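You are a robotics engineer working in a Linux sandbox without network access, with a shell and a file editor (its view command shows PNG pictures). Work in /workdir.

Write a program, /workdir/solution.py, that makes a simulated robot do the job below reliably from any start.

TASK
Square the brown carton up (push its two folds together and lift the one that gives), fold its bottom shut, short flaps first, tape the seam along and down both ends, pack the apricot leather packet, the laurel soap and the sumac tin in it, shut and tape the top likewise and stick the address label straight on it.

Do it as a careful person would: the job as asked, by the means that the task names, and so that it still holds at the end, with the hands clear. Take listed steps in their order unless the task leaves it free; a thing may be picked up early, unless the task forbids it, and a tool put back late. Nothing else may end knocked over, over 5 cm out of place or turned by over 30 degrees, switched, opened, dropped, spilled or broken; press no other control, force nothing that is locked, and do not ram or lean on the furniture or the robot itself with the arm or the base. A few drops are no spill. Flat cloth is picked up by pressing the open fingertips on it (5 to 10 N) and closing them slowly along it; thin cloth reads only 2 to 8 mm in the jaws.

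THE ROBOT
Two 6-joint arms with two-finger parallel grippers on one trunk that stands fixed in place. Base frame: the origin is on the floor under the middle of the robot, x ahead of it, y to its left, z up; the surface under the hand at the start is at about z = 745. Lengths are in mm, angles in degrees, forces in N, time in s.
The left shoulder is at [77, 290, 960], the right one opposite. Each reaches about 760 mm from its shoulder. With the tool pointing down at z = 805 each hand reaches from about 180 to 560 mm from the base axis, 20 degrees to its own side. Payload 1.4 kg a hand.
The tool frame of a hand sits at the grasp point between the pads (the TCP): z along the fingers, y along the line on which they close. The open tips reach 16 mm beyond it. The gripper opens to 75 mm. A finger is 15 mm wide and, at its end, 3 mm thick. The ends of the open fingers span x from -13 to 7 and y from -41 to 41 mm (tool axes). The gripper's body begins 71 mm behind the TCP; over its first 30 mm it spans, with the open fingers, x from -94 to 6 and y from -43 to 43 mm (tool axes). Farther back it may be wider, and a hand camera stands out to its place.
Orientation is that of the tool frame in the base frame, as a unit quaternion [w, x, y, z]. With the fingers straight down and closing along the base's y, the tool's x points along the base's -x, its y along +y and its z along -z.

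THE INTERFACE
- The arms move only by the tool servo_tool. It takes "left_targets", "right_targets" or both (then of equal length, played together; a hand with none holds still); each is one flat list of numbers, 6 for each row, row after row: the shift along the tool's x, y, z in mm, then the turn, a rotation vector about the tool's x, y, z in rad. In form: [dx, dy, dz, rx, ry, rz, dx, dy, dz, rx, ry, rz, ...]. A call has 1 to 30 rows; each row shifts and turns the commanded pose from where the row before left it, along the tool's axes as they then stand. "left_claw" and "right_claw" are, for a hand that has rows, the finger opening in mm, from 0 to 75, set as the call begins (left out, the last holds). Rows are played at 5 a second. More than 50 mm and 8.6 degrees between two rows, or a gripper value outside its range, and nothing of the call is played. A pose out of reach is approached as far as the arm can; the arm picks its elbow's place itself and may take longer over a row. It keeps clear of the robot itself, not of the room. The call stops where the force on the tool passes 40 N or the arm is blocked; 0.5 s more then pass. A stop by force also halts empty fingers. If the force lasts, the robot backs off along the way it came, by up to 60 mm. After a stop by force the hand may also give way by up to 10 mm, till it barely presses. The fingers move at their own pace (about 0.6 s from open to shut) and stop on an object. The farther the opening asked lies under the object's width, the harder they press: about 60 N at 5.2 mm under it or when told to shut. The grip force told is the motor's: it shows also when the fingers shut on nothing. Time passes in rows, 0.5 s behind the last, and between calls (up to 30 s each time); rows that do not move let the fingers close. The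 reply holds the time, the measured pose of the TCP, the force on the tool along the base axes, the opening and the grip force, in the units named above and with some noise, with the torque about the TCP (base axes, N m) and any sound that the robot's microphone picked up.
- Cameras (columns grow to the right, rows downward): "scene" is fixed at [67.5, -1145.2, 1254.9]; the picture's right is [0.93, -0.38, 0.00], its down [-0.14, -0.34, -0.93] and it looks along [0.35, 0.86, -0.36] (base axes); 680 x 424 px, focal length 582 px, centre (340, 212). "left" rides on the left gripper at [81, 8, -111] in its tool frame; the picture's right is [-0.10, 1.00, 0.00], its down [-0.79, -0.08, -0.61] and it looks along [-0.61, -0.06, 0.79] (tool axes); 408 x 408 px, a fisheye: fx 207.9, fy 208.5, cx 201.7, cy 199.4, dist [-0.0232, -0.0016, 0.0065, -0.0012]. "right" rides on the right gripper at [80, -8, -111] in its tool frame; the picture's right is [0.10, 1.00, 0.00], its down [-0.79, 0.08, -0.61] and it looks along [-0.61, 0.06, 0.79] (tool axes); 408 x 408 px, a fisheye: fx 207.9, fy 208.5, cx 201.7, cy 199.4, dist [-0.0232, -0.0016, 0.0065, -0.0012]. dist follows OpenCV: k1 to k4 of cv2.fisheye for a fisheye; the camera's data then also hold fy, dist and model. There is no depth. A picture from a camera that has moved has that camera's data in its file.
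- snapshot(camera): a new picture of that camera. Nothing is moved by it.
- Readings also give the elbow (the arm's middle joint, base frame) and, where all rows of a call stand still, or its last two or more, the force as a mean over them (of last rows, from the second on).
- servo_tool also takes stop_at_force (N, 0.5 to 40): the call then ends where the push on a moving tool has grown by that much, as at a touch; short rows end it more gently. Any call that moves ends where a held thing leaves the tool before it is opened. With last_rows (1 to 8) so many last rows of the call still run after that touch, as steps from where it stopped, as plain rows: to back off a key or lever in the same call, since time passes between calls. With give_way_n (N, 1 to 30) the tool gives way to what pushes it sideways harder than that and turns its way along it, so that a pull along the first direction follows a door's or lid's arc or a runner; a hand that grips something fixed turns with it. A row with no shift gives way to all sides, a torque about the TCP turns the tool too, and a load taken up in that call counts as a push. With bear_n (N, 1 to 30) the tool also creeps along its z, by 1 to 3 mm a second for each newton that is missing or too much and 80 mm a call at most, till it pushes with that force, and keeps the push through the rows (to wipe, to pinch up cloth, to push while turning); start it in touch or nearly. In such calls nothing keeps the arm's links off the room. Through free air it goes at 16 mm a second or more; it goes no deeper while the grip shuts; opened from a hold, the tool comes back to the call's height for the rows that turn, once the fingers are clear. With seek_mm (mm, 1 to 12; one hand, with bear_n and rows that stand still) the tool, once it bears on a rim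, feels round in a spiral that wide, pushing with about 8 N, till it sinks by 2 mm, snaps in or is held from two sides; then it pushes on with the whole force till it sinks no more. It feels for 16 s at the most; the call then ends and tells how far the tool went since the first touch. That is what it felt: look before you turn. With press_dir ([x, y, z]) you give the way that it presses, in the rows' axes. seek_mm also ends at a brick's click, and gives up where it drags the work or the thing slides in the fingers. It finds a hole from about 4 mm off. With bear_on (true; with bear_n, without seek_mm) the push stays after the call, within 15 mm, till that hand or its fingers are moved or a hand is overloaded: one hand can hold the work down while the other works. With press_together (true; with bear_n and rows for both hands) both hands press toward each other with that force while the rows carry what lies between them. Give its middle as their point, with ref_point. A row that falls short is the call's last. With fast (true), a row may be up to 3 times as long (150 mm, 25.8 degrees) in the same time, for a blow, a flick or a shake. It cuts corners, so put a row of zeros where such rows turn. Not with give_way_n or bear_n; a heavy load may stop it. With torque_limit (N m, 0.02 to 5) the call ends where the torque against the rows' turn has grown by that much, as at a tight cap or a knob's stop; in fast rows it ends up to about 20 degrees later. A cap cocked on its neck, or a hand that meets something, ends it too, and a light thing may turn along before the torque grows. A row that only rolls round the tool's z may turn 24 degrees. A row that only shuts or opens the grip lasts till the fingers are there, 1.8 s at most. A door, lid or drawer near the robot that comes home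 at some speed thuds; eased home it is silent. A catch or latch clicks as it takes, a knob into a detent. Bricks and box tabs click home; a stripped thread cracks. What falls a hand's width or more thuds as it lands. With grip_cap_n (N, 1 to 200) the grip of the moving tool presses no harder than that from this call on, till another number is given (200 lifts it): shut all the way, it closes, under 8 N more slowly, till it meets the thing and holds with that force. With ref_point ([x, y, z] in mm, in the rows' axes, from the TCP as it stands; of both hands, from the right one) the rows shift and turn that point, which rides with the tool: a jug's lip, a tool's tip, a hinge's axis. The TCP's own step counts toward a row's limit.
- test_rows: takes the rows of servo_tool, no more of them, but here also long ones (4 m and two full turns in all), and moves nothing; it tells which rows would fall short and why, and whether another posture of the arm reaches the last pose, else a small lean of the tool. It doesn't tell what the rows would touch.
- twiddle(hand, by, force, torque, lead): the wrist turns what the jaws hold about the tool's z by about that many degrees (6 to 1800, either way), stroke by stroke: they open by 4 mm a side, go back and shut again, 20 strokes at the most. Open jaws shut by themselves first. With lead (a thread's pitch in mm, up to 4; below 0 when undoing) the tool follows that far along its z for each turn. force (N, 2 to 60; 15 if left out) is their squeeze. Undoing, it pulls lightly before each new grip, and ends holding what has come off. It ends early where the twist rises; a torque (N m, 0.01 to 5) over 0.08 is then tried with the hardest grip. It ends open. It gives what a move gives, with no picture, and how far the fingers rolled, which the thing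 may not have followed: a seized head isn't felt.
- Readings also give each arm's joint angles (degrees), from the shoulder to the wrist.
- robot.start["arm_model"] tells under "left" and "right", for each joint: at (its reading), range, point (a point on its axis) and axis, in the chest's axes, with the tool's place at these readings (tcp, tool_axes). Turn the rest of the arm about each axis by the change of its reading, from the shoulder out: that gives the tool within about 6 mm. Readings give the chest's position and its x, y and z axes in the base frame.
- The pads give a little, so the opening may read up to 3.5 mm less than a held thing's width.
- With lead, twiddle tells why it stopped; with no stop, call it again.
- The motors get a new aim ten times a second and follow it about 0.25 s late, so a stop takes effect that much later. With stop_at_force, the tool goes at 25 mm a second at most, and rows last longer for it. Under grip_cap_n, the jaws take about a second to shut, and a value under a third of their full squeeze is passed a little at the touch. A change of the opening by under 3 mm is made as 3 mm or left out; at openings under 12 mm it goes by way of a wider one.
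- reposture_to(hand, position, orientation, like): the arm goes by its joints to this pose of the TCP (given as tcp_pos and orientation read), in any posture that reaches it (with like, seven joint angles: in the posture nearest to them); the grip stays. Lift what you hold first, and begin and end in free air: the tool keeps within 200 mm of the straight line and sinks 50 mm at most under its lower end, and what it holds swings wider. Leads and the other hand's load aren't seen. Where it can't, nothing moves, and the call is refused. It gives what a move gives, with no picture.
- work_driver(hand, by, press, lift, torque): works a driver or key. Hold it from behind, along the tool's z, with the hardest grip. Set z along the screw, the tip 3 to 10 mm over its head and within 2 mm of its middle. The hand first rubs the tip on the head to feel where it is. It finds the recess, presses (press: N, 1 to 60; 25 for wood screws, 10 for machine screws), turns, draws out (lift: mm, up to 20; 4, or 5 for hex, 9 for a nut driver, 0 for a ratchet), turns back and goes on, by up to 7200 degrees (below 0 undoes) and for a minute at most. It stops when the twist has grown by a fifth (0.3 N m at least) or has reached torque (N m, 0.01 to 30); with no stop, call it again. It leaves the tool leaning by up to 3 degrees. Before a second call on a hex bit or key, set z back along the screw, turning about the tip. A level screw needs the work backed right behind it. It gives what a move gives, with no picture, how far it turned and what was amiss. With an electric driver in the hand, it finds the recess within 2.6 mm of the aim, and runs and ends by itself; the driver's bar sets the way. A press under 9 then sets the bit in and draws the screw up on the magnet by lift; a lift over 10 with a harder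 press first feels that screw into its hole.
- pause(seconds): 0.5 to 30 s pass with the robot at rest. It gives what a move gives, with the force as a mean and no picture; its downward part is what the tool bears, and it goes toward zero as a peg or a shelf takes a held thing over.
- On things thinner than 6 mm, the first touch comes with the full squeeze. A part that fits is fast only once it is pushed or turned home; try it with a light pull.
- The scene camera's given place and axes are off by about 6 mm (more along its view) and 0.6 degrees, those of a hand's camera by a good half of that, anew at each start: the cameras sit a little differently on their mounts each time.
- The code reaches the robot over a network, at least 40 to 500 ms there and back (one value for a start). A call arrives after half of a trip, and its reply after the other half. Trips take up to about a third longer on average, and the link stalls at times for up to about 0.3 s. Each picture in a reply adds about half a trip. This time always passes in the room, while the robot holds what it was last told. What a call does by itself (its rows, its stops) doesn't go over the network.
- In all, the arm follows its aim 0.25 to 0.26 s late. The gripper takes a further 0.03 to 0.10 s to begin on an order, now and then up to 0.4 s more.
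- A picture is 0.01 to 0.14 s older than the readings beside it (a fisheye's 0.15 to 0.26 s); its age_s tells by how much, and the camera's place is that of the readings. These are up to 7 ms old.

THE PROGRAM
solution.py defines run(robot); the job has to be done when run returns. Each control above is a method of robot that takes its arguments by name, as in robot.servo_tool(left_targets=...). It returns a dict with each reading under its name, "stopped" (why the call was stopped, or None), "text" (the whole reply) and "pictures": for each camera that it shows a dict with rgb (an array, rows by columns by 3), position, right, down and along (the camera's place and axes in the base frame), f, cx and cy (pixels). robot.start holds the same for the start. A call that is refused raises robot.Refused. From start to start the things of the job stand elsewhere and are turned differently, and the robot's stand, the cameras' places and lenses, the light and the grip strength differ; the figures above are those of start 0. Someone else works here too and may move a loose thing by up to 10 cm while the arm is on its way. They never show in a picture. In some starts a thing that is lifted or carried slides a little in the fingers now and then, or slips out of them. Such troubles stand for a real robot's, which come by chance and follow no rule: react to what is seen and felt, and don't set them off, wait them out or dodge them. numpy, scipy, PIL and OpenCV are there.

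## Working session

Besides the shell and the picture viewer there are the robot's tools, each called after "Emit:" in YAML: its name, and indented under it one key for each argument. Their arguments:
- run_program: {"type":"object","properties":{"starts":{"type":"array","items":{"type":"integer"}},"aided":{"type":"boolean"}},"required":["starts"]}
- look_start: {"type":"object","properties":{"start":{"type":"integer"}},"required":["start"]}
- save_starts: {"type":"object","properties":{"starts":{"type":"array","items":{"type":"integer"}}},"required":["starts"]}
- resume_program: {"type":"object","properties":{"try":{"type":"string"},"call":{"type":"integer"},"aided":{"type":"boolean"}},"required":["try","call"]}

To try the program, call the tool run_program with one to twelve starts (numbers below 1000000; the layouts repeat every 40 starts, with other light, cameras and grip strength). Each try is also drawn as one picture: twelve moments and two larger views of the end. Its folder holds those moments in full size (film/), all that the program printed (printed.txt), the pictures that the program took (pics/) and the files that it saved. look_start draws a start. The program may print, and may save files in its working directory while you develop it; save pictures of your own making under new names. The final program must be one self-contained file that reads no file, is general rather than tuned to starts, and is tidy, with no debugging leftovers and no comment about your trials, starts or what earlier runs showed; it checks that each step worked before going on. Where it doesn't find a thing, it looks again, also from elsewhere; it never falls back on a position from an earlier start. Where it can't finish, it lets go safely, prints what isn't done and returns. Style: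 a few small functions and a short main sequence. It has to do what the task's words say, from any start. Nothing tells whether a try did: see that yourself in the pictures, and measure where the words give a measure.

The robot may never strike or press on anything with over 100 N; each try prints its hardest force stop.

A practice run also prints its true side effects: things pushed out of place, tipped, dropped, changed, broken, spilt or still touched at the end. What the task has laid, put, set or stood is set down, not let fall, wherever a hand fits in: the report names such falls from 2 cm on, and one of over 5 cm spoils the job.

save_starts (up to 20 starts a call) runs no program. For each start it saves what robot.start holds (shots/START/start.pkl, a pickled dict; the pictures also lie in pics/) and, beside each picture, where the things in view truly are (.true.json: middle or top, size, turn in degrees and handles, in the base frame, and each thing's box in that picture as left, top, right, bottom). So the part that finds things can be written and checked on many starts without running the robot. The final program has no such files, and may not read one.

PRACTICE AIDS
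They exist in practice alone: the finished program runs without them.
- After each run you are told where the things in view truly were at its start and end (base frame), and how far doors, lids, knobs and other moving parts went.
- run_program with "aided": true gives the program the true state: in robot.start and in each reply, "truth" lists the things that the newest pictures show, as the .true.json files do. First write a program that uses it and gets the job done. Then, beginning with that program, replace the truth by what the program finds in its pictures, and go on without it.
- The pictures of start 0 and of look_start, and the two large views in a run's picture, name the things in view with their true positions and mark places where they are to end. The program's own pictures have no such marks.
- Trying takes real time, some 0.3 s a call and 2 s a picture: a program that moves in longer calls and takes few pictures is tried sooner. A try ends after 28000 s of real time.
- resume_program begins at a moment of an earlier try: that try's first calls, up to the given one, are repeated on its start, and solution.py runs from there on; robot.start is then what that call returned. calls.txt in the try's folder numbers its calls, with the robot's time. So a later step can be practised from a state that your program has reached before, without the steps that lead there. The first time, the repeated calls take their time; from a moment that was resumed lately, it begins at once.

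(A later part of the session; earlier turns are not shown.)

View /workdir/v/a.png

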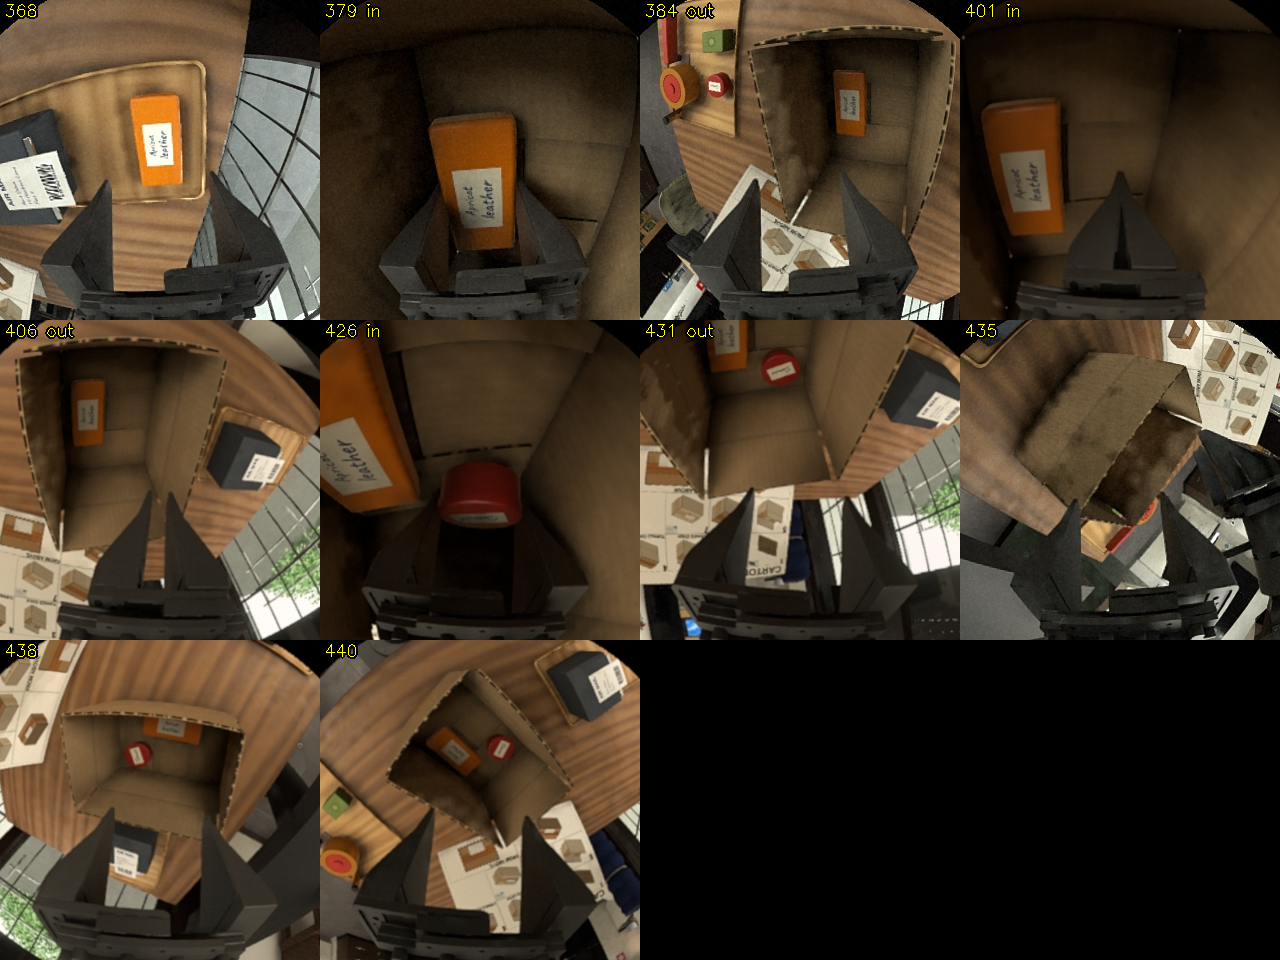

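```bash
cd /workdir; ls; wc -l src/*.py dev/devkit.py; cat src/j_pack.py; cat dev/go.sh dev/mk.sh
```

```text
dev
pics
runs
shots
solution.py
src
start0
v
  581 src/a_core.py
  178 src/c_vision.py
   70 src/d_survey.py
   44 src/e_carton.py
  161 src/f_square.py
  150 src/g_fold.py
  216 src/h_tape.py
   95 src/i_turn.py
   82 src/j_pack.py
  103 src/k_label.py
  126 dev/devkit.py
 1806 total


# ---------------------------------------------------------------- packing

# For each item: its hand, the turns it can be gripped at, its place in the carton, and the hand's pitch and slant there.
PACKING = {"packet": ("left", (0, 180), (0, -37), 0, -18),
           "soap": ("right", (0, 180, 90, 270), (-4, 30), 0, 14),
           "tin": ("right", (0, 25, -25, 50, -50), (64, 30), 34, 14)}


def around(p, R):
    """The pose of a hand that has the point p between its pads."""
    return pose(p - R @ [-3, 0, 8], R)


def grip_for(bot, name):
    side, turns, _, pitch, _ = PACKING[name]
    T = bot.known[name] if name != "tin" else pose(bot.known[name][:3, 3])

    def ways():
        for slant, askew, tilt, about in itertools.product((0, 10, -10), (0, 18, -18), (pitch, 10, 20, 30), turns):
            grip = around(at(T, [0, 0, 17 + abs(slant) / 2]), T[:3, :3] @ rz(about + askew) @ rx(slant) @ hand(0, tilt))
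            yield [grip, back(grip, 50), back(grip, 100)]

    return bot.choose(side, ways(), (name, "trays", "table"), enough=10)[0]


def pick(bot, side, name):
    """Takes an item, after making sure from just above it that it still lies there; returns its width."""
    see(bot, side, name)
    for _ in range(4):
        before = bot.known[name]
        bot.go(side, back(grip_for(bot, name), 100), 75, hold=2)
        T, score, quality = find([bot.look(side)], name, near=before[:2, 3], reach=(200, 200))
        print(name, T[:3, 3], heading(T[:3, 0]), score, quality)
        note(bot, name, pose([*T[:2, 3], TABLE], T[:3, :3]))
        if gap(before, T)[0] < 12:
            break
    grip = grip_for(bot, name)
    bot.settle(side, back(grip, 45))
    bot.move(**{side: grip}, speed=60, hold=1)
    bot.grip(side, 0, 8, grip_cap_n=9)
    snap(bot, "gripped")
    del bot.room[name]
    bot.arm[side].carry(0.8, load=[(x, 0, 8, 27) for x in ((-32, 0, 32) if name == "packet" else (0,))])
    bot.move(**{side: back(grip, 100)}, speed=80)
    return bot.arm[side].width


def way_in(bot, name):
    """Poses that lead an item from above the flaps down to its place."""
    side, _, (x, y), pitch, slant = PACKING[name]
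    B = bot.known["box"]

    def ways():
        for lean in range(0, 41, 8):
            tipping = rz(bot.arm[side].bearing(B[:3, 3])) @ [0, -1, 0]
            yield [around(at(B, [x * near, y * near, z]), turn(tipping, lean * part) @ B[:3, :3] @ rx(slant) @ hand(0, pitch))
                   for z, near, part in ((185, 0.6, 1), (120, 0.7, 0.6), (60, 0.8, 0.15), (5, 1, 0), (-25, 1, 0))]

    return bot.choose(side, ways(), ("carton", "table"), enough=15)


def put_in(bot, side, name):
    way = way_in(bot, name)
    bot.go(side, way[0])
    bot.move(**{side: way[1:]}, speed=70, hold=1)
    snap(bot, "in", ("scene", side))
    bot.arm[side].carry()
    bot.move(**{side: shifted(way[-1], -12 * UP)}, speed=25, hold=2)
    snap(bot, "down")
    bot.grip(side, bot.arm[side].width + 11, 5, grip_cap_n=200)
    bot.move(**{side: way[::-1]}, speed=80)
    snap(bot, "out", (side,))


def pack(bot):
    for name, (side, *_) in PACKING.items():
        bot.go(other(side), REST)
        print("width", pick(bot, side, name))
        put_in(bot, side, name)
    print(see_box(bot), bot.known["box"][:3, 3], heading(bot.known["box"][:3, 0]))
#!/bin/bash
# go.sh exp.py start : build + dry run
cd /workdir; rm -f v/a.png; dev/mk.sh $1; python3 dev/dry.py ${2:-14} > /tmp/dry.txt 2>&1; grep -E "DRY|TROUBLE" /tmp/dry.txt | cut -c1-160 | head -${3:-14}; grep -A40 Traceback /tmp/dry.txt | grep -v '\^\^' | tail -9 | cut -c1-200; echo built
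#!/bin/bash
# mk.sh exp.py : solution.py = src + devkit + experiment
cd /workdir; cat src/[a-y]_*.py dev/devkit.py "$@" > solution.py
```

```bash
cd /workdir; cat src/a_core.py
```

```text
"""Erects a flat carton, tapes its bottom, packs it, tapes its top and labels it."""
import itertools
import re

import cv2
import numpy as np
from scipy.optimize import least_squares
from scipy.spatial.transform import Rotation

SIDES = ("left", "right")
TABLE = 745.0
UP = np.array([0.0, 0.0, 1.0])
DOWN = np.diag([-1.0, 1.0, -1.0])
REST = [-12, 5, 95, 62, 90, 0]


class Trouble(Exception):
    """A step did not work and could not be put right."""


# ---------------------------------------------------------------- geometry

def unit(v):
    v = np.asarray(v, float)
    return v / np.linalg.norm(v)


def turn(axis, degrees):
    return cv2.Rodrigues(unit(axis) * np.radians(degrees))[0]


def rx(degrees):
    return turn([1, 0, 0], degrees)


def ry(degrees):
    return turn([0, 1, 0], degrees)


def rz(degrees):
    return turn([0, 0, 1], degrees)


def pose(p=(0, 0, 0), R=np.eye(3)):
    T = np.eye(4)
    T[:3, :3], T[:3, 3] = R, p
    return T


def inv(T):
    return pose(-T[:3, :3].T @ T[:3, 3], T[:3, :3].T)


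def at(T, points):
    return np.asarray(points, float) @ T[:3, :3].T + T[:3, 3]


def shifted(T, by):
    return pose(T[:3, 3] + by, T[:3, :3])


def rotvec(R):
    return Rotation.from_matrix(R).as_rotvec()


def nudged(T, x):
    """T turned by x[:3] (degrees) and shifted by x[3:], both in its own axes."""
    return T @ pose(x[3:6], cv2.Rodrigues(np.radians(x[:3]))[0])


def blend(A, B, s):
    spin = cv2.Rodrigues(s * rotvec(A[:3, :3].T @ B[:3, :3]))[0]
    return pose(A[:3, 3] + s * (B[:3, 3] - A[:3, 3]), A[:3, :3] @ spin)


def gap(A, B):
    """Distance (mm) and angle (degrees) between two poses."""
    return np.linalg.norm(A[:3, 3] - B[:3, 3]), np.degrees(np.linalg.norm(rotvec(A[:3, :3].T @ B[:3, :3])))


def axes(z, x):
    """The rotation with this z axis, and its x axis as near to x as can be."""
    z = unit(z)
    x = unit(np.asarray(x, float) - z * np.dot(z, x))
    return np.column_stack([x, np.cross(z, x), z])


def heading(v):
    return np.degrees(np.arctan2(v[1], v[0]))


def wrap(degrees, period=360):
    return (degrees + period / 2) % period - period / 2


def block(T, *size):
    """An obstacle: the pose of its middle and its half sizes."""
    return T, np.array(size) / 2


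def hand(bearing, tilt, roll=0):
    """A hand that points down, is rolled, and is then tilted to point toward the bearing."""
    return rz(bearing) @ ry(-tilt) @ rz(roll) @ DOWN


def tip(p, R, x=-1.0, y=0.0):
    """The pose of a hand whose fingertips are at p."""
    return pose(np.asarray(p, float) - R @ [x, y, 16], R)


def back(T, distance):
    return T @ pose([0, 0, -distance])


def other(side):
    return SIDES[side == "left"]


# ---------------------------------------------------------------- arms

class Arm:
    """Kinematics of one arm, with the difference between its motors and its links."""

    JOINTS = [0, 1, 3, 4, 5, 6]
    FLEX = np.array([0, 0.055, 0.055, 0.27, 0.44, 0])  # degrees per N m
    PLAY = np.array([0, 0, 0, 0.09, 0.08, 0])
    LAG = np.array([0.12, 0.04, 0.02, 0.02, 0.04, 0.05])  # of the links behind the motors
    GIVE = np.degrees(1 / np.array([80, 80, 80, 10, 10, 10]))  # of the motors, in degrees per N m
    DRAG = np.array([0.12, 0.4, 0.25, 0.25, 0.25, 0.18])  # by how many degrees friction holds each joint back
    FINGER = [(-1, 0, 10, 6), (-6, 1, -4, 10), (-10, 2, -22, 13), (-30, 3, -24, 11), (-15, 8, -46, 18),
              (-50, 4, -46, 15)]

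    def __init__(self, start, side):
        model = start["arm_model"][side]
        self.side = side
        self.zero, self.range, self.point, self.axis = (
            np.array(model[key], float)[self.JOINTS] for key in ("at", "range", "point", "axis"))
        self.axis /= np.linalg.norm(self.axis, axis=1, keepdims=True)
        self.twist = np.zeros((6, 4, 4))
        self.twist[:, :3, :3] = np.cross(np.eye(3), self.axis[:, None])
        self.twist[:, :3, 3] = np.cross(self.point, self.axis)
        self.tool = pose(model["tcp"], axes(model["tool_axes"][2], model["tool_axes"][0]))
        self.chest = pose(start["chest position"], axes(start["chest axes"][2], start["chest axes"][0]))
        self.offset = np.zeros(6)
        self.mount = np.zeros(6)
        self.rise = 0.0
        self.tint = np.zeros(3)
        self.carry()
        self.reread(start)

    def carry(self, weight=0.0, centre=(0, 0, 0), contact=(0, 0, 0), load=()):
        """Tells what the hand holds: its weight, and in the tool's axes its centre, pushing point and spheres."""
        self.weight, self.centre, self.contact, self.load = weight, centre, contact, list(load)

    def chain(self, q):
        """The tool's pose, and a point and the direction of every joint's axis; q may hold many postures."""
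        angles = np.radians(q - self.zero)[..., None, None]
        links = np.eye(4) + np.sin(angles) * self.twist + (1 - np.cos(angles)) * (self.twist @ self.twist)
        frames = [self.chest @ links[..., 0, :, :]]
        for i in range(1, 6):
            frames.append(frames[-1] @ links[..., i, :, :])
        frames = np.stack(frames, -3)
        points = (frames[..., :3, :3] @ self.point[..., None])[..., 0] + frames[..., :3, 3]
        return frames[..., 5, :, :] @ self.tool, points, (frames[..., :3, :3] @ self.axis[..., None])[..., 0]

    def balls(self, q):
        """Centres and radii of spheres that cover the hand, what it holds and the arm."""
        F, p, dirs = self.chain(np.atleast_2d(q))
        hand = [(81, 8 if self.side == "left" else -8, -111, 23), (20, 0, -118, 10), (45, 0, -116, 10)]
        hand += [(-44, 0, z, 32) for z in (-100, -130, -166)]
        hand += [(x, y, -72, 24) for x in (-18, -45, -73) for y in (-21, 21)]
        hand += [(x, k * (self.width / 2 + y), z, r) for k in (-1, 1) for x, y, z, r in self.FINGER]
        hand = np.array(hand + self.load)
        centres = [hand[:, :3] @ F[:, :3, :3].transpose(0, 2, 1) + F[:, None, :3, 3], p[:, 4:5] + 10 * dirs[:, 4:5],
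                   np.linspace(p[:, 3], p[:, 2], 7, axis=1), np.linspace(p[:, 2], p[:, 1], 6, axis=1)[:, :4]]
        return np.concatenate(centres, 1), np.r_[hand[:, 3], 36, 38, [35] * 6, [43] * 4]

    def fk(self, q):
        return self.chain(q)[0]

    def limits(self):
        return (self.range + self.offset[:, None] + [2.5, -2.5]).T

    def ik(self, T, q):
        """Joint angles for the pose, starting from q, and by how much they miss it."""
        low, high = self.limits()
        for _ in range(40):
            F, points, dirs = self.chain(q)
            miss = np.r_[T[:3, 3] - F[:3, 3], 200 * cv2.Rodrigues(T[:3, :3] @ F[:3, :3].T)[0].ravel()]
            if np.linalg.norm(miss) < 0.1:
                break
            J = np.vstack([np.cross(dirs, F[:3, 3] - points).T, 200 * dirs.T])
            step = np.degrees(np.linalg.solve(J.T @ J + 20 * np.eye(6), J.T @ miss))
            q, before = np.clip(q + step * min(1, 25 / np.abs(step).max()), low, high), q
            if np.abs(q - before).max() < 0.003:
                break
        return q, np.linalg.norm(miss)

    def sag(self, q):
        """How far the links bend under their own weight, in degrees at each joint."""
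        F, p, dirs = self.chain(q)
        centres = np.array([(p[1] + p[2]) / 2, (p[2] + p[3]) / 2, p[4], p[5], at(F, [-44, 0, -100])])
        weights = np.outer([1.5, 1.0, 0.45, 0.4, 0.6], -9.81e-3 * UP)
        torque = np.array([np.cross(centres[max(j - 1, 0):] - p[j], weights[max(j - 1, 0):]).sum(0) @ dirs[j]
                           for j in range(6)])
        return self.FLEX * torque + self.PLAY * np.tanh(torque / 0.08)

    def read(self, reply):
        w, x, y, z = reply[self.side + "_orientation"]
        self.told = pose(reply[self.side + "_tcp_pos"] + self.rise * UP, Rotation.from_quat([x, y, z, w]).as_matrix())
        self.motors = np.array(reply[self.side + "_joint angles"], float)[self.JOINTS]
        self.force = np.array(reply.get(self.side + "_mean force", reply[self.side + "_wrist_force"]), float)
        self.width = reply[self.side + "_grip_width"]

    def reread(self, reply):
        """Takes the measured pose as the commanded one, as the robot does after a stop."""
        self.read(reply)
        self.sent, self.aim, self.push, self.sense = self.told, self.motors, np.zeros(3), np.zeros(6)
        self.rebase()

    def lift(self, by):
        """Raises the frame in which true poses are told."""
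        self.rise += by
        self.chest, self.told, self.sent = (shifted(T, by * UP) for T in (self.chest, self.told, self.sent))
        self.rebase()

    def rebase(self):
        self.q = self.links() + self.offset
        self.goal = self.true()

    def strain(self):
        """The torque that each motor gives beyond the arm's own weight and friction."""
        return (self.aim - self.motors - self.sense * self.DRAG) / self.GIVE

    def links(self):
        return self.motors + self.sag(self.motors) - self.FLEX * self.strain() - self.LAG * self.sense

    def true(self):
        """Where the tool really is."""
        return self.fk(self.links() + self.offset) @ inv(self.fk(self.motors)) @ self.told

    def felt(self):
        """The force that the hand exerts, from how far its motors lag."""
        F, points, dirs = self.chain(self.links() + self.offset)
        torque = self.strain() - np.cross(dirs, at(F, self.centre) - points) @ (self.weight * UP) / 1000
        trust = self.GIVE / self.DRAG
        levers = np.cross(dirs, at(F, self.contact) - points) / 1000
        return np.linalg.lstsq(levers * trust[:, None], torque * trust, rcond=None)[0]

    def bearing(self, p):
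        """The direction in which a place lies from this arm's shoulder."""
        return heading(np.asarray(p)[:2] - self.point[0, :2])

    def aim_for(self, row):
        """The motors' aim for a row: the links' angles, the tool's push and the way each joint is turning."""
        q, push, sense = np.split(row, [6, 9])
        F, points, dirs = self.chain(q)
        torque = sum(np.cross(dirs, at(F, point) - points) @ force / 1000
                     for point, force in ((self.contact, push), (self.centre, self.weight * UP)))
        return q - self.offset - self.sag(q) + torque * (self.GIVE + self.FLEX) + sense * (self.DRAG + self.LAG)

    def order(self, row):
        return self.fk(self.aim_for(row))

    def row(self):
        return np.r_[self.q, self.push, self.sense]


class Robot:
    """Moves the hands through true poses."""

    def __init__(self, robot):
        self.robot = robot
        self.arm = {side: Arm(robot.start, side) for side in SIDES}
        self.reply = robot.start
        self.known = {}
        self.heard = ""
        self.room = {"table": [block(pose([600, 0, TABLE - 100]), 1000, 2000, 200)],
                     "trunk": [block(pose([0, 0, 785]), 330, 1000, 200)]}

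    def spaces(self, points, without=()):
        """The distance of each point from the nearest thing in the room."""
        T, half = map(np.array, zip(*[b for name, parts in self.room.items() if name not in without for b in parts]))
        out = np.abs((points.reshape(-1, 3) - T[:, None, :3, 3]) @ T[:, :3, :3]) - half[:, None]
        apart = np.linalg.norm(np.maximum(out, 0), axis=-1) + np.minimum(out.max(-1), 0)
        return apart.min(0).reshape(points.shape[:-1])

    def apart(self, side, q):
        """For each posture, the least room between this arm and the other."""
        (centres, radii), arm = self.arm[side].balls(q), self.arm[other(side)]
        others, widths = arm.balls(arm.q)
        return (np.linalg.norm(centres[:, :, None] - others[0], axis=-1) - radii[:, None] - widths).min((1, 2)) - 10

    def clearance(self, side, q, without=()):
        """For each posture, the least room between this arm and the things or the other arm."""
        centres, radii = self.arm[side].balls(q)
        room = (self.spaces(centres, without) - radii).min(1)
        return room if other(side) in without else np.minimum(room, self.apart(side, q))

    def ease(self, side, poses, without=()):
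        """How well the hand gets through the poses: its least room in mm, less where joints near their limits."""
        arm = self.arm[side]
        try:
            rows = [self.posture(side, poses[0])]
        except Trouble:
            return -999
        for T in poses[1:]:
            q, miss = arm.ik(T, rows[-1])
            if miss > 3:
                return -999
            rows.append(q)
        low, high = arm.limits()
        return min(self.clearance(side, np.array(rows), without).min(), 3 * np.minimum(rows - low, high - rows).min())

    def choose(self, side, ways, without=(), enough=20, least=0):
        """The first of the ways (lists of poses) that has room enough, else the one with the most."""
        best = (least, None)
        for way in ways:
            best = max(best, (self.ease(side, way, without), way), key=lambda pair: pair[0])
            if best[0] >= enough:
                break
        if best[1] is None:
            raise Trouble(f"the {side} hand has no room to work")
        return best[1]

    def route(self, side, end, margin=22):
        """Postures that lead the arm to the end posture, clear of everything."""
        arm, rng = self.arm[side], np.random.default_rng(0)
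        s = np.linspace(0, 1, 41)
        ends = self.clearance(side, np.array([arm.q, end])) - 1
        need = np.minimum(margin, np.minimum(ends[0] + 60 * s, ends[1] + 60 * (1 - s)))
        waves = np.sin(np.outer(s, [1, 2, 3]) * np.pi)
        best, bends, (low, high) = (np.inf, None, None), np.zeros((3, 6)), arm.limits()
        low[2] = min(30, arm.q[2], end[2])
        spare = np.minimum(3 * waves[:, :1], 1) * (3 + arm.weight * np.array([0, 0, 0, 2, 2, 1]))
        for n in range(1500):
            trial = bends + min(n, 1) * rng.normal(0, rng.choice([2, 6, 16]), (3, 6)) / [[1], [2], [3]]
            way = np.clip(np.linspace(arm.q, end, 41) + waves @ trial, low + spare, high - spare)
            lack = np.maximum(need - self.clearance(side, way), 0)
            cost = lack.sum() + 0.3 * np.linalg.norm(np.diff(way, axis=0), axis=1).sum()
            if cost < best[0]:
                best, bends = (cost, lack.max(), way), trial
            if best[1] < 1 or best[1] < 5 and n > 200:
                break
        if best[1] > margin / 2:
            raise Trouble(f"the {side} hand finds no free way to {arm.fk(end)[:3, 3].round()}")
        count = int(np.abs(np.diff(best[2], axis=0)).max() * 40 / 7) + 2
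        return [np.array([np.interp(t, s, joint) for joint in best[2].T]) for t in np.linspace(0, 1, count)[1:]]

    def go(self, side, to, claw=None, hold=0):
        """Brings one hand through free air to a pose or a posture."""
        if claw is not None and abs(claw - self.arm[side].width) > 3:
            self.grip(side, claw, 3)
        for _ in range(3):
            way = self.route(side, self.posture(side, to) if np.ndim(to) == 2 else np.array(to, float))
            if self.play({side: way + way[-1:] * hold}, {}):
                return
        raise Trouble(f"the {side} hand was stopped on its way")

    def meet(self, left, right, claws=(None, None)):
        """Brings both hands to their poses, one after the other; the right one makes way first if it has to."""
        if self.apart("left", self.posture("left", left))[0] < 30:
            self.go("right", REST)
        self.go("left", left, claws[0])
        self.go("right", right, claws[1])

    def move(self, left=None, right=None, speed=150, spin=38, hold=0, **options):
        """Moves along straight lines through the poses; tells whether it got to the end."""
        ways = {s: w if isinstance(w, list) else [w] for s, w in zip(SIDES, (left, right)) if w is not None}
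        now = {s: self.arm[s].goal for s in ways}
        rows = {s: [] for s in ways}
        for i in range(max(map(len, ways.values()))):
            to = {s: w[min(i, len(w) - 1)] for s, w in ways.items()}
            n = int(np.ceil(max(5 * max(np.divide(gap(now[s], to[s]), (speed, spin))) for s in ways) - 0.01)) or 1
            for s in ways:
                rows[s] += [blend(now[s], to[s], (k + 1) / n) for k in range(n)]
            now = to
        return self.play({s: self.solve(s, r + r[-1:] * hold) for s, r in rows.items()}, options)

    def solve(self, side, poses):
        arm, rows = self.arm[side], []
        q = arm.q
        for T in poses:
            q, miss = arm.ik(T, q)
            if miss > 12:
                raise Trouble(f"the {side} hand cannot reach {T[:3, 3].round()}")
            rows.append(q)
        return rows

    def swing(self, left=None, right=None, hold=0, **options):
        """Moves through free air by the joints, to poses or to joint angles."""
        ends = {s: self.posture(s, w) if np.ndim(w) == 2 else np.array(w, float)
                for s, w in zip(SIDES, (left, right)) if w is not None}
        n = int(max(np.abs(q - self.arm[s].q).max() for s, q in ends.items()) / 8) + 1
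        return self.play({s: list(np.linspace(self.arm[s].q, q, n + 1)[1:]) + [q] * hold for s, q in ends.items()},
                         options)

    def posture(self, side, T):
        arm = self.arm[side]
        for seed in (arm.q, *([20, 10, 90, 50, 90, roll] for roll in (0.0, 90.0, -90.0))):
            q, miss = arm.ik(T, np.array(seed))
            if miss < 3:
                return q
        raise Trouble(f"the {side} hand cannot reach {T[:3, 3].round()}")

    def play(self, rows, options):
        """Sends rows of joint angles, split into steps and calls that the servo accepts."""
        steps = {s: [] for s in rows}
        last = {s: (self.arm[s].row(), self.arm[s].sent) for s in rows}
        for s, angles in rows.items():
            arm = self.arm[s]
            pushes = np.linspace(arm.push, options.pop(s + "_push", arm.push), len(angles) + 1)
            senses = [arm.sense]
            for step in np.diff([arm.q, *angles], axis=0):
                senses.append(np.clip(senses[-1] + step / 0.12, -1, 1))
            rows[s] = np.hstack([angles, pushes[1:], senses[1:]])
        for row in zip(*rows.values()):
            ends = {s: (r, self.arm[s].order(r)) for s, r in zip(rows, row)}
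            n = int(max(max(np.divide(gap(last[s][1], ends[s][1]), (46, 8))) for s in rows)) + 1
            for s in rows:
                between = np.linspace(last[s][0], ends[s][0], n + 1)[1:-1]
                steps[s] += [(r, self.arm[s].order(r)) for r in between] + [ends[s]]
            last = ends
        count = len(next(iter(steps.values())))
        return all(self.send({s: steps[s][first:first + 30] for s in rows}, options) for first in range(0, count, 30))

    def send(self, steps, options):
        call = dict(options)
        for side, part in steps.items():
            poses = [self.arm[side].sent] + [T for _, T in part]
            call[side + "_targets"] = [float(v) for A, B in zip(poses, poses[1:]) for D in [inv(A) @ B]
                                       for v in (*D[:3, 3], *rotvec(D[:3, :3]))]
        self.reply = reply = self.robot.servo_tool(**call)
        self.heard += " ".join(re.findall(r"heard:.*", reply["text"]))
        short = re.findall(r"(\w+) hand out of reach[^\n]*?\(row (\d+):[^\n]*?short by ([\d.]+) mm", reply["text"])
        for side, arm in self.arm.items():
            arm.read(reply)
            if reply["stopped"]:
                arm.reread(reply)
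            elif side in steps:
                k = int(short[0][1]) - 1 if short else len(steps[side]) - 1
                before = steps[side][k - 1] if k else (arm.row(), arm.sent)
                row, T = steps[side][k]
                lost = sum(float(mm) for hand, _, mm in short if hand == side) / (gap(before[1], T)[0] + 1e-6)
                row, arm.sent = row + min(lost, 1) * (before[0] - row), blend(T, before[1], min(lost, 1))
                arm.q, arm.push, arm.sense = np.split(row, [6, 9])
                arm.goal, arm.aim = arm.fk(arm.q), arm.aim_for(row)
        return not (reply["stopped"] or short)

    def grip(self, side, width, rows=4, **options):
        self.move(**{side: self.arm[side].goal, side + "_claw": float(width)}, hold=rows - 1, **options)
        return self.arm[side].width

    def settle(self, side, T, within=1.5):
        """Moves to the pose in free air and makes up for the joints' friction."""
        arm = self.arm[side]
        self.move(**{side: T})
        for _ in range(2):
            off, tilt = gap(arm.true(), T)
            if off > within or tilt > 1:
                self.move(**{side: arm.goal @ inv(arm.true()) @ T})

    def look(self, name):
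        picture = self.robot.snapshot(camera=name)["pictures"][name]
        return View(picture, self.arm.get(name), self.arm.values())


# ---------------------------------------------------------------- cameras

class View:
    """A picture with its camera; a hand's camera follows the arm's calibration."""

    def __init__(self, picture, arm, arms):
        self.rgb = np.ascontiguousarray(picture["rgb"])
        self.f = np.array([picture["f"], picture.get("fy", picture["f"])])
        self.c = np.array([picture["cx"], picture["cy"]])
        self.k = np.r_[picture["dist"][::-1], 1] if picture.get("model") == "fisheye" else None
        self.T = pose(picture["position"], axes(picture["along"], picture["right"]))
        self.arm, self.balls = arm, [a.balls(a.links() + a.offset) for a in arms if a is not arm]
        self.covered = []
        if arm:
            self.q, self.opening = arm.links(), arm.width
            self.on_tool = inv(arm.fk(arm.motors)) @ shifted(self.T, arm.rise * UP)
            self.place()

    def place(self):
        self.hand = self.arm.fk(self.q + self.arm.offset)
        self.T = nudged(self.hand @ self.on_tool, self.arm.mount)

    def pixels(self, points):
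        X = (np.asarray(points, float) - self.T[:3, 3]) @ self.T[:3, :3]
        if self.k is None:
            return X[..., :2] / np.maximum(X[..., 2:], 1e-3) * self.f + self.c
        r = np.linalg.norm(X[..., :2], axis=-1, keepdims=True) + 1e-9
        angle = np.minimum(np.arctan2(r, X[..., 2:]), 1.5)
        return X[..., :2] / r * angle * np.polyval(self.k, angle ** 2) * self.f + self.c

    def bearings(self, uv):
        """Unit rays in the camera's own axes."""
        m = (np.asarray(uv, float) - self.c) / self.f
        r = np.linalg.norm(m, axis=-1, keepdims=True) + 1e-9
        angle = np.arctan(r) if self.k is None else r
        for _ in range(0 if self.k is None else 5):
            angle = r / np.polyval(self.k, angle ** 2)
        return np.concatenate([m / r * np.sin(angle), np.cos(angle)], -1)

    def on_level(self, uv, z):
        ray = self.bearings(uv) @ self.T[:3, :3].T
        return self.T[:3, 3] + ray * (z - self.T[2, 3]) / np.minimum(ray[..., 2:], -1e-3)

    def clear(self):
        """1 where the picture shows the room rather than the hand or the lens's rim."""
        mask = cv2.fillPoly(np.ones(self.rgb.shape[:2], np.uint8), self.covered, 0)
        for centres, radii in self.balls:
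            far = np.linalg.norm(centres[0] - self.T[:3, 3], axis=1)
            for uv, r in zip(self.pixels(centres[0]), 1.1 * self.f[0] * radii / far):
                cv2.circle(mask, np.clip(uv, -999, 1999).astype(int).tolist(), int(r) + 1, 0, -1)
        if self.arm:
            rows, cols = np.indices(mask.shape)
            mask[np.hypot(cols - self.c[0], rows - self.c[1]) > 212] = 0
            y = self.opening / 2
            parts = [[(x, s * w, z) for x, z, thick in ((9, 18, 6), (-15, 18, 6), (10, -66, 34), (-96, -66, 30))
                      for w in (y - 3, y + thick)] for s in (-1, 1)]
            parts.append([(x, w, z) for x in (12, -96) for w in (-48, 48) for z in (-60, -100)])
            parts.append([(x, w, z) for x in (-6, -80) for w in (-34, 34) for z in (-90, -200)])
            for corners in map(np.array, parts):
                cloud = np.linspace(corners[:, None], corners[None], 5).reshape(-1, 3)
                cv2.fillConvexPoly(mask, cv2.convexHull(self.pixels(at(self.hand, cloud)).astype(np.int32)), 0)
        return mask


# ---------------------------------------------------------------- calibration

def matched_rays(views):
    """Features seen in two views: the views' indices and the ray in each."""
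    sift, found = cv2.SIFT_create(contrastThreshold=0.012, enable_precise_upscale=True), []
    for view in views:
        mask = cv2.erode(view.clear(), np.ones((9, 9), np.uint8))
        keys, d = sift.detectAndCompute(cv2.cvtColor(view.rgb, cv2.COLOR_RGB2GRAY), mask)
        small = np.array([key.size < 9 for key in keys])
        found.append((view.bearings([key.pt for key in keys])[small], np.sqrt(d / d.sum(1, keepdims=True))[small]))
    out = []
    for i, (a, da) in enumerate(found):
        for j, (b, db) in enumerate(found[:i]):
            dist = np.sqrt(np.maximum(2 - 2 * da @ db.T, 0))
            k, two = dist.argmin(1), np.partition(dist, 1, axis=1)[:, :2]
            normal = np.cross(unit(views[j].T[:3, 3] - views[i].T[:3, 3]), a @ views[i].T[:3, :3].T)
            good = (two[:, 0] < 0.75 * two[:, 1]) & (dist.argmin(0)[k] == np.arange(len(k)))
            good &= np.abs((normal * (b[k] @ views[j].T[:3, :3].T)).sum(1)) < 0.25
            out += [(i, j, a[m], b[k[m]]) for m in np.flatnonzero(good)]
    return [np.array(column) for column in zip(*out)]


def calibrate(arms, views):
    """Fits the joints' offsets and the cameras' mounts so that the views agree with each other."""
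    i, j, a, b = matched_rays(views)
    spread = np.tile([0.6, 0.3, 0.4, 1.5, 1.5, 4, 0.3, 0.3, 0.3, 3, 3, 6], 2)

    def misfit(x):
        for arm, values in zip(arms, (x * spread).reshape(2, 2, 6)):
            arm.offset, arm.mount = values
        for view in views:
            view.place()
        T = np.array([view.T for view in views])
        ra, rb = np.einsum("nij,nj->ni", T[i, :3, :3], a), np.einsum("nij,nj->ni", T[j, :3, :3], b)
        na, nb = (np.cross(T[j, :3, 3] - T[i, :3, 3], r) for r in (ra, rb))
        return 208 * (na * rb).sum(1) / np.sqrt((na ** 2).sum(1) + (nb ** 2).sum(1))

    x = np.zeros(24)
    for scale in (12, 6, 3, 2, 1, 1, 0.6, 0.6, 0.6):
        r = misfit(x)
        J = np.column_stack([(misfit(x + 1e-3 * e) - r) / 1e-3 for e in np.eye(24)])
        step = np.zeros(24)
        for _ in range(6):
            w = 1 / (1 + ((r + J @ step) / scale) ** 2) / (3 * scale) ** 2
            step = -np.linalg.solve(J.T * w @ J + np.eye(24), J.T * w @ r + x)
        x += step
    agreeing = np.count_nonzero(np.abs(misfit(x)) < 1)
    for arm in arms:
        arm.rebase()
    return agreeing
```

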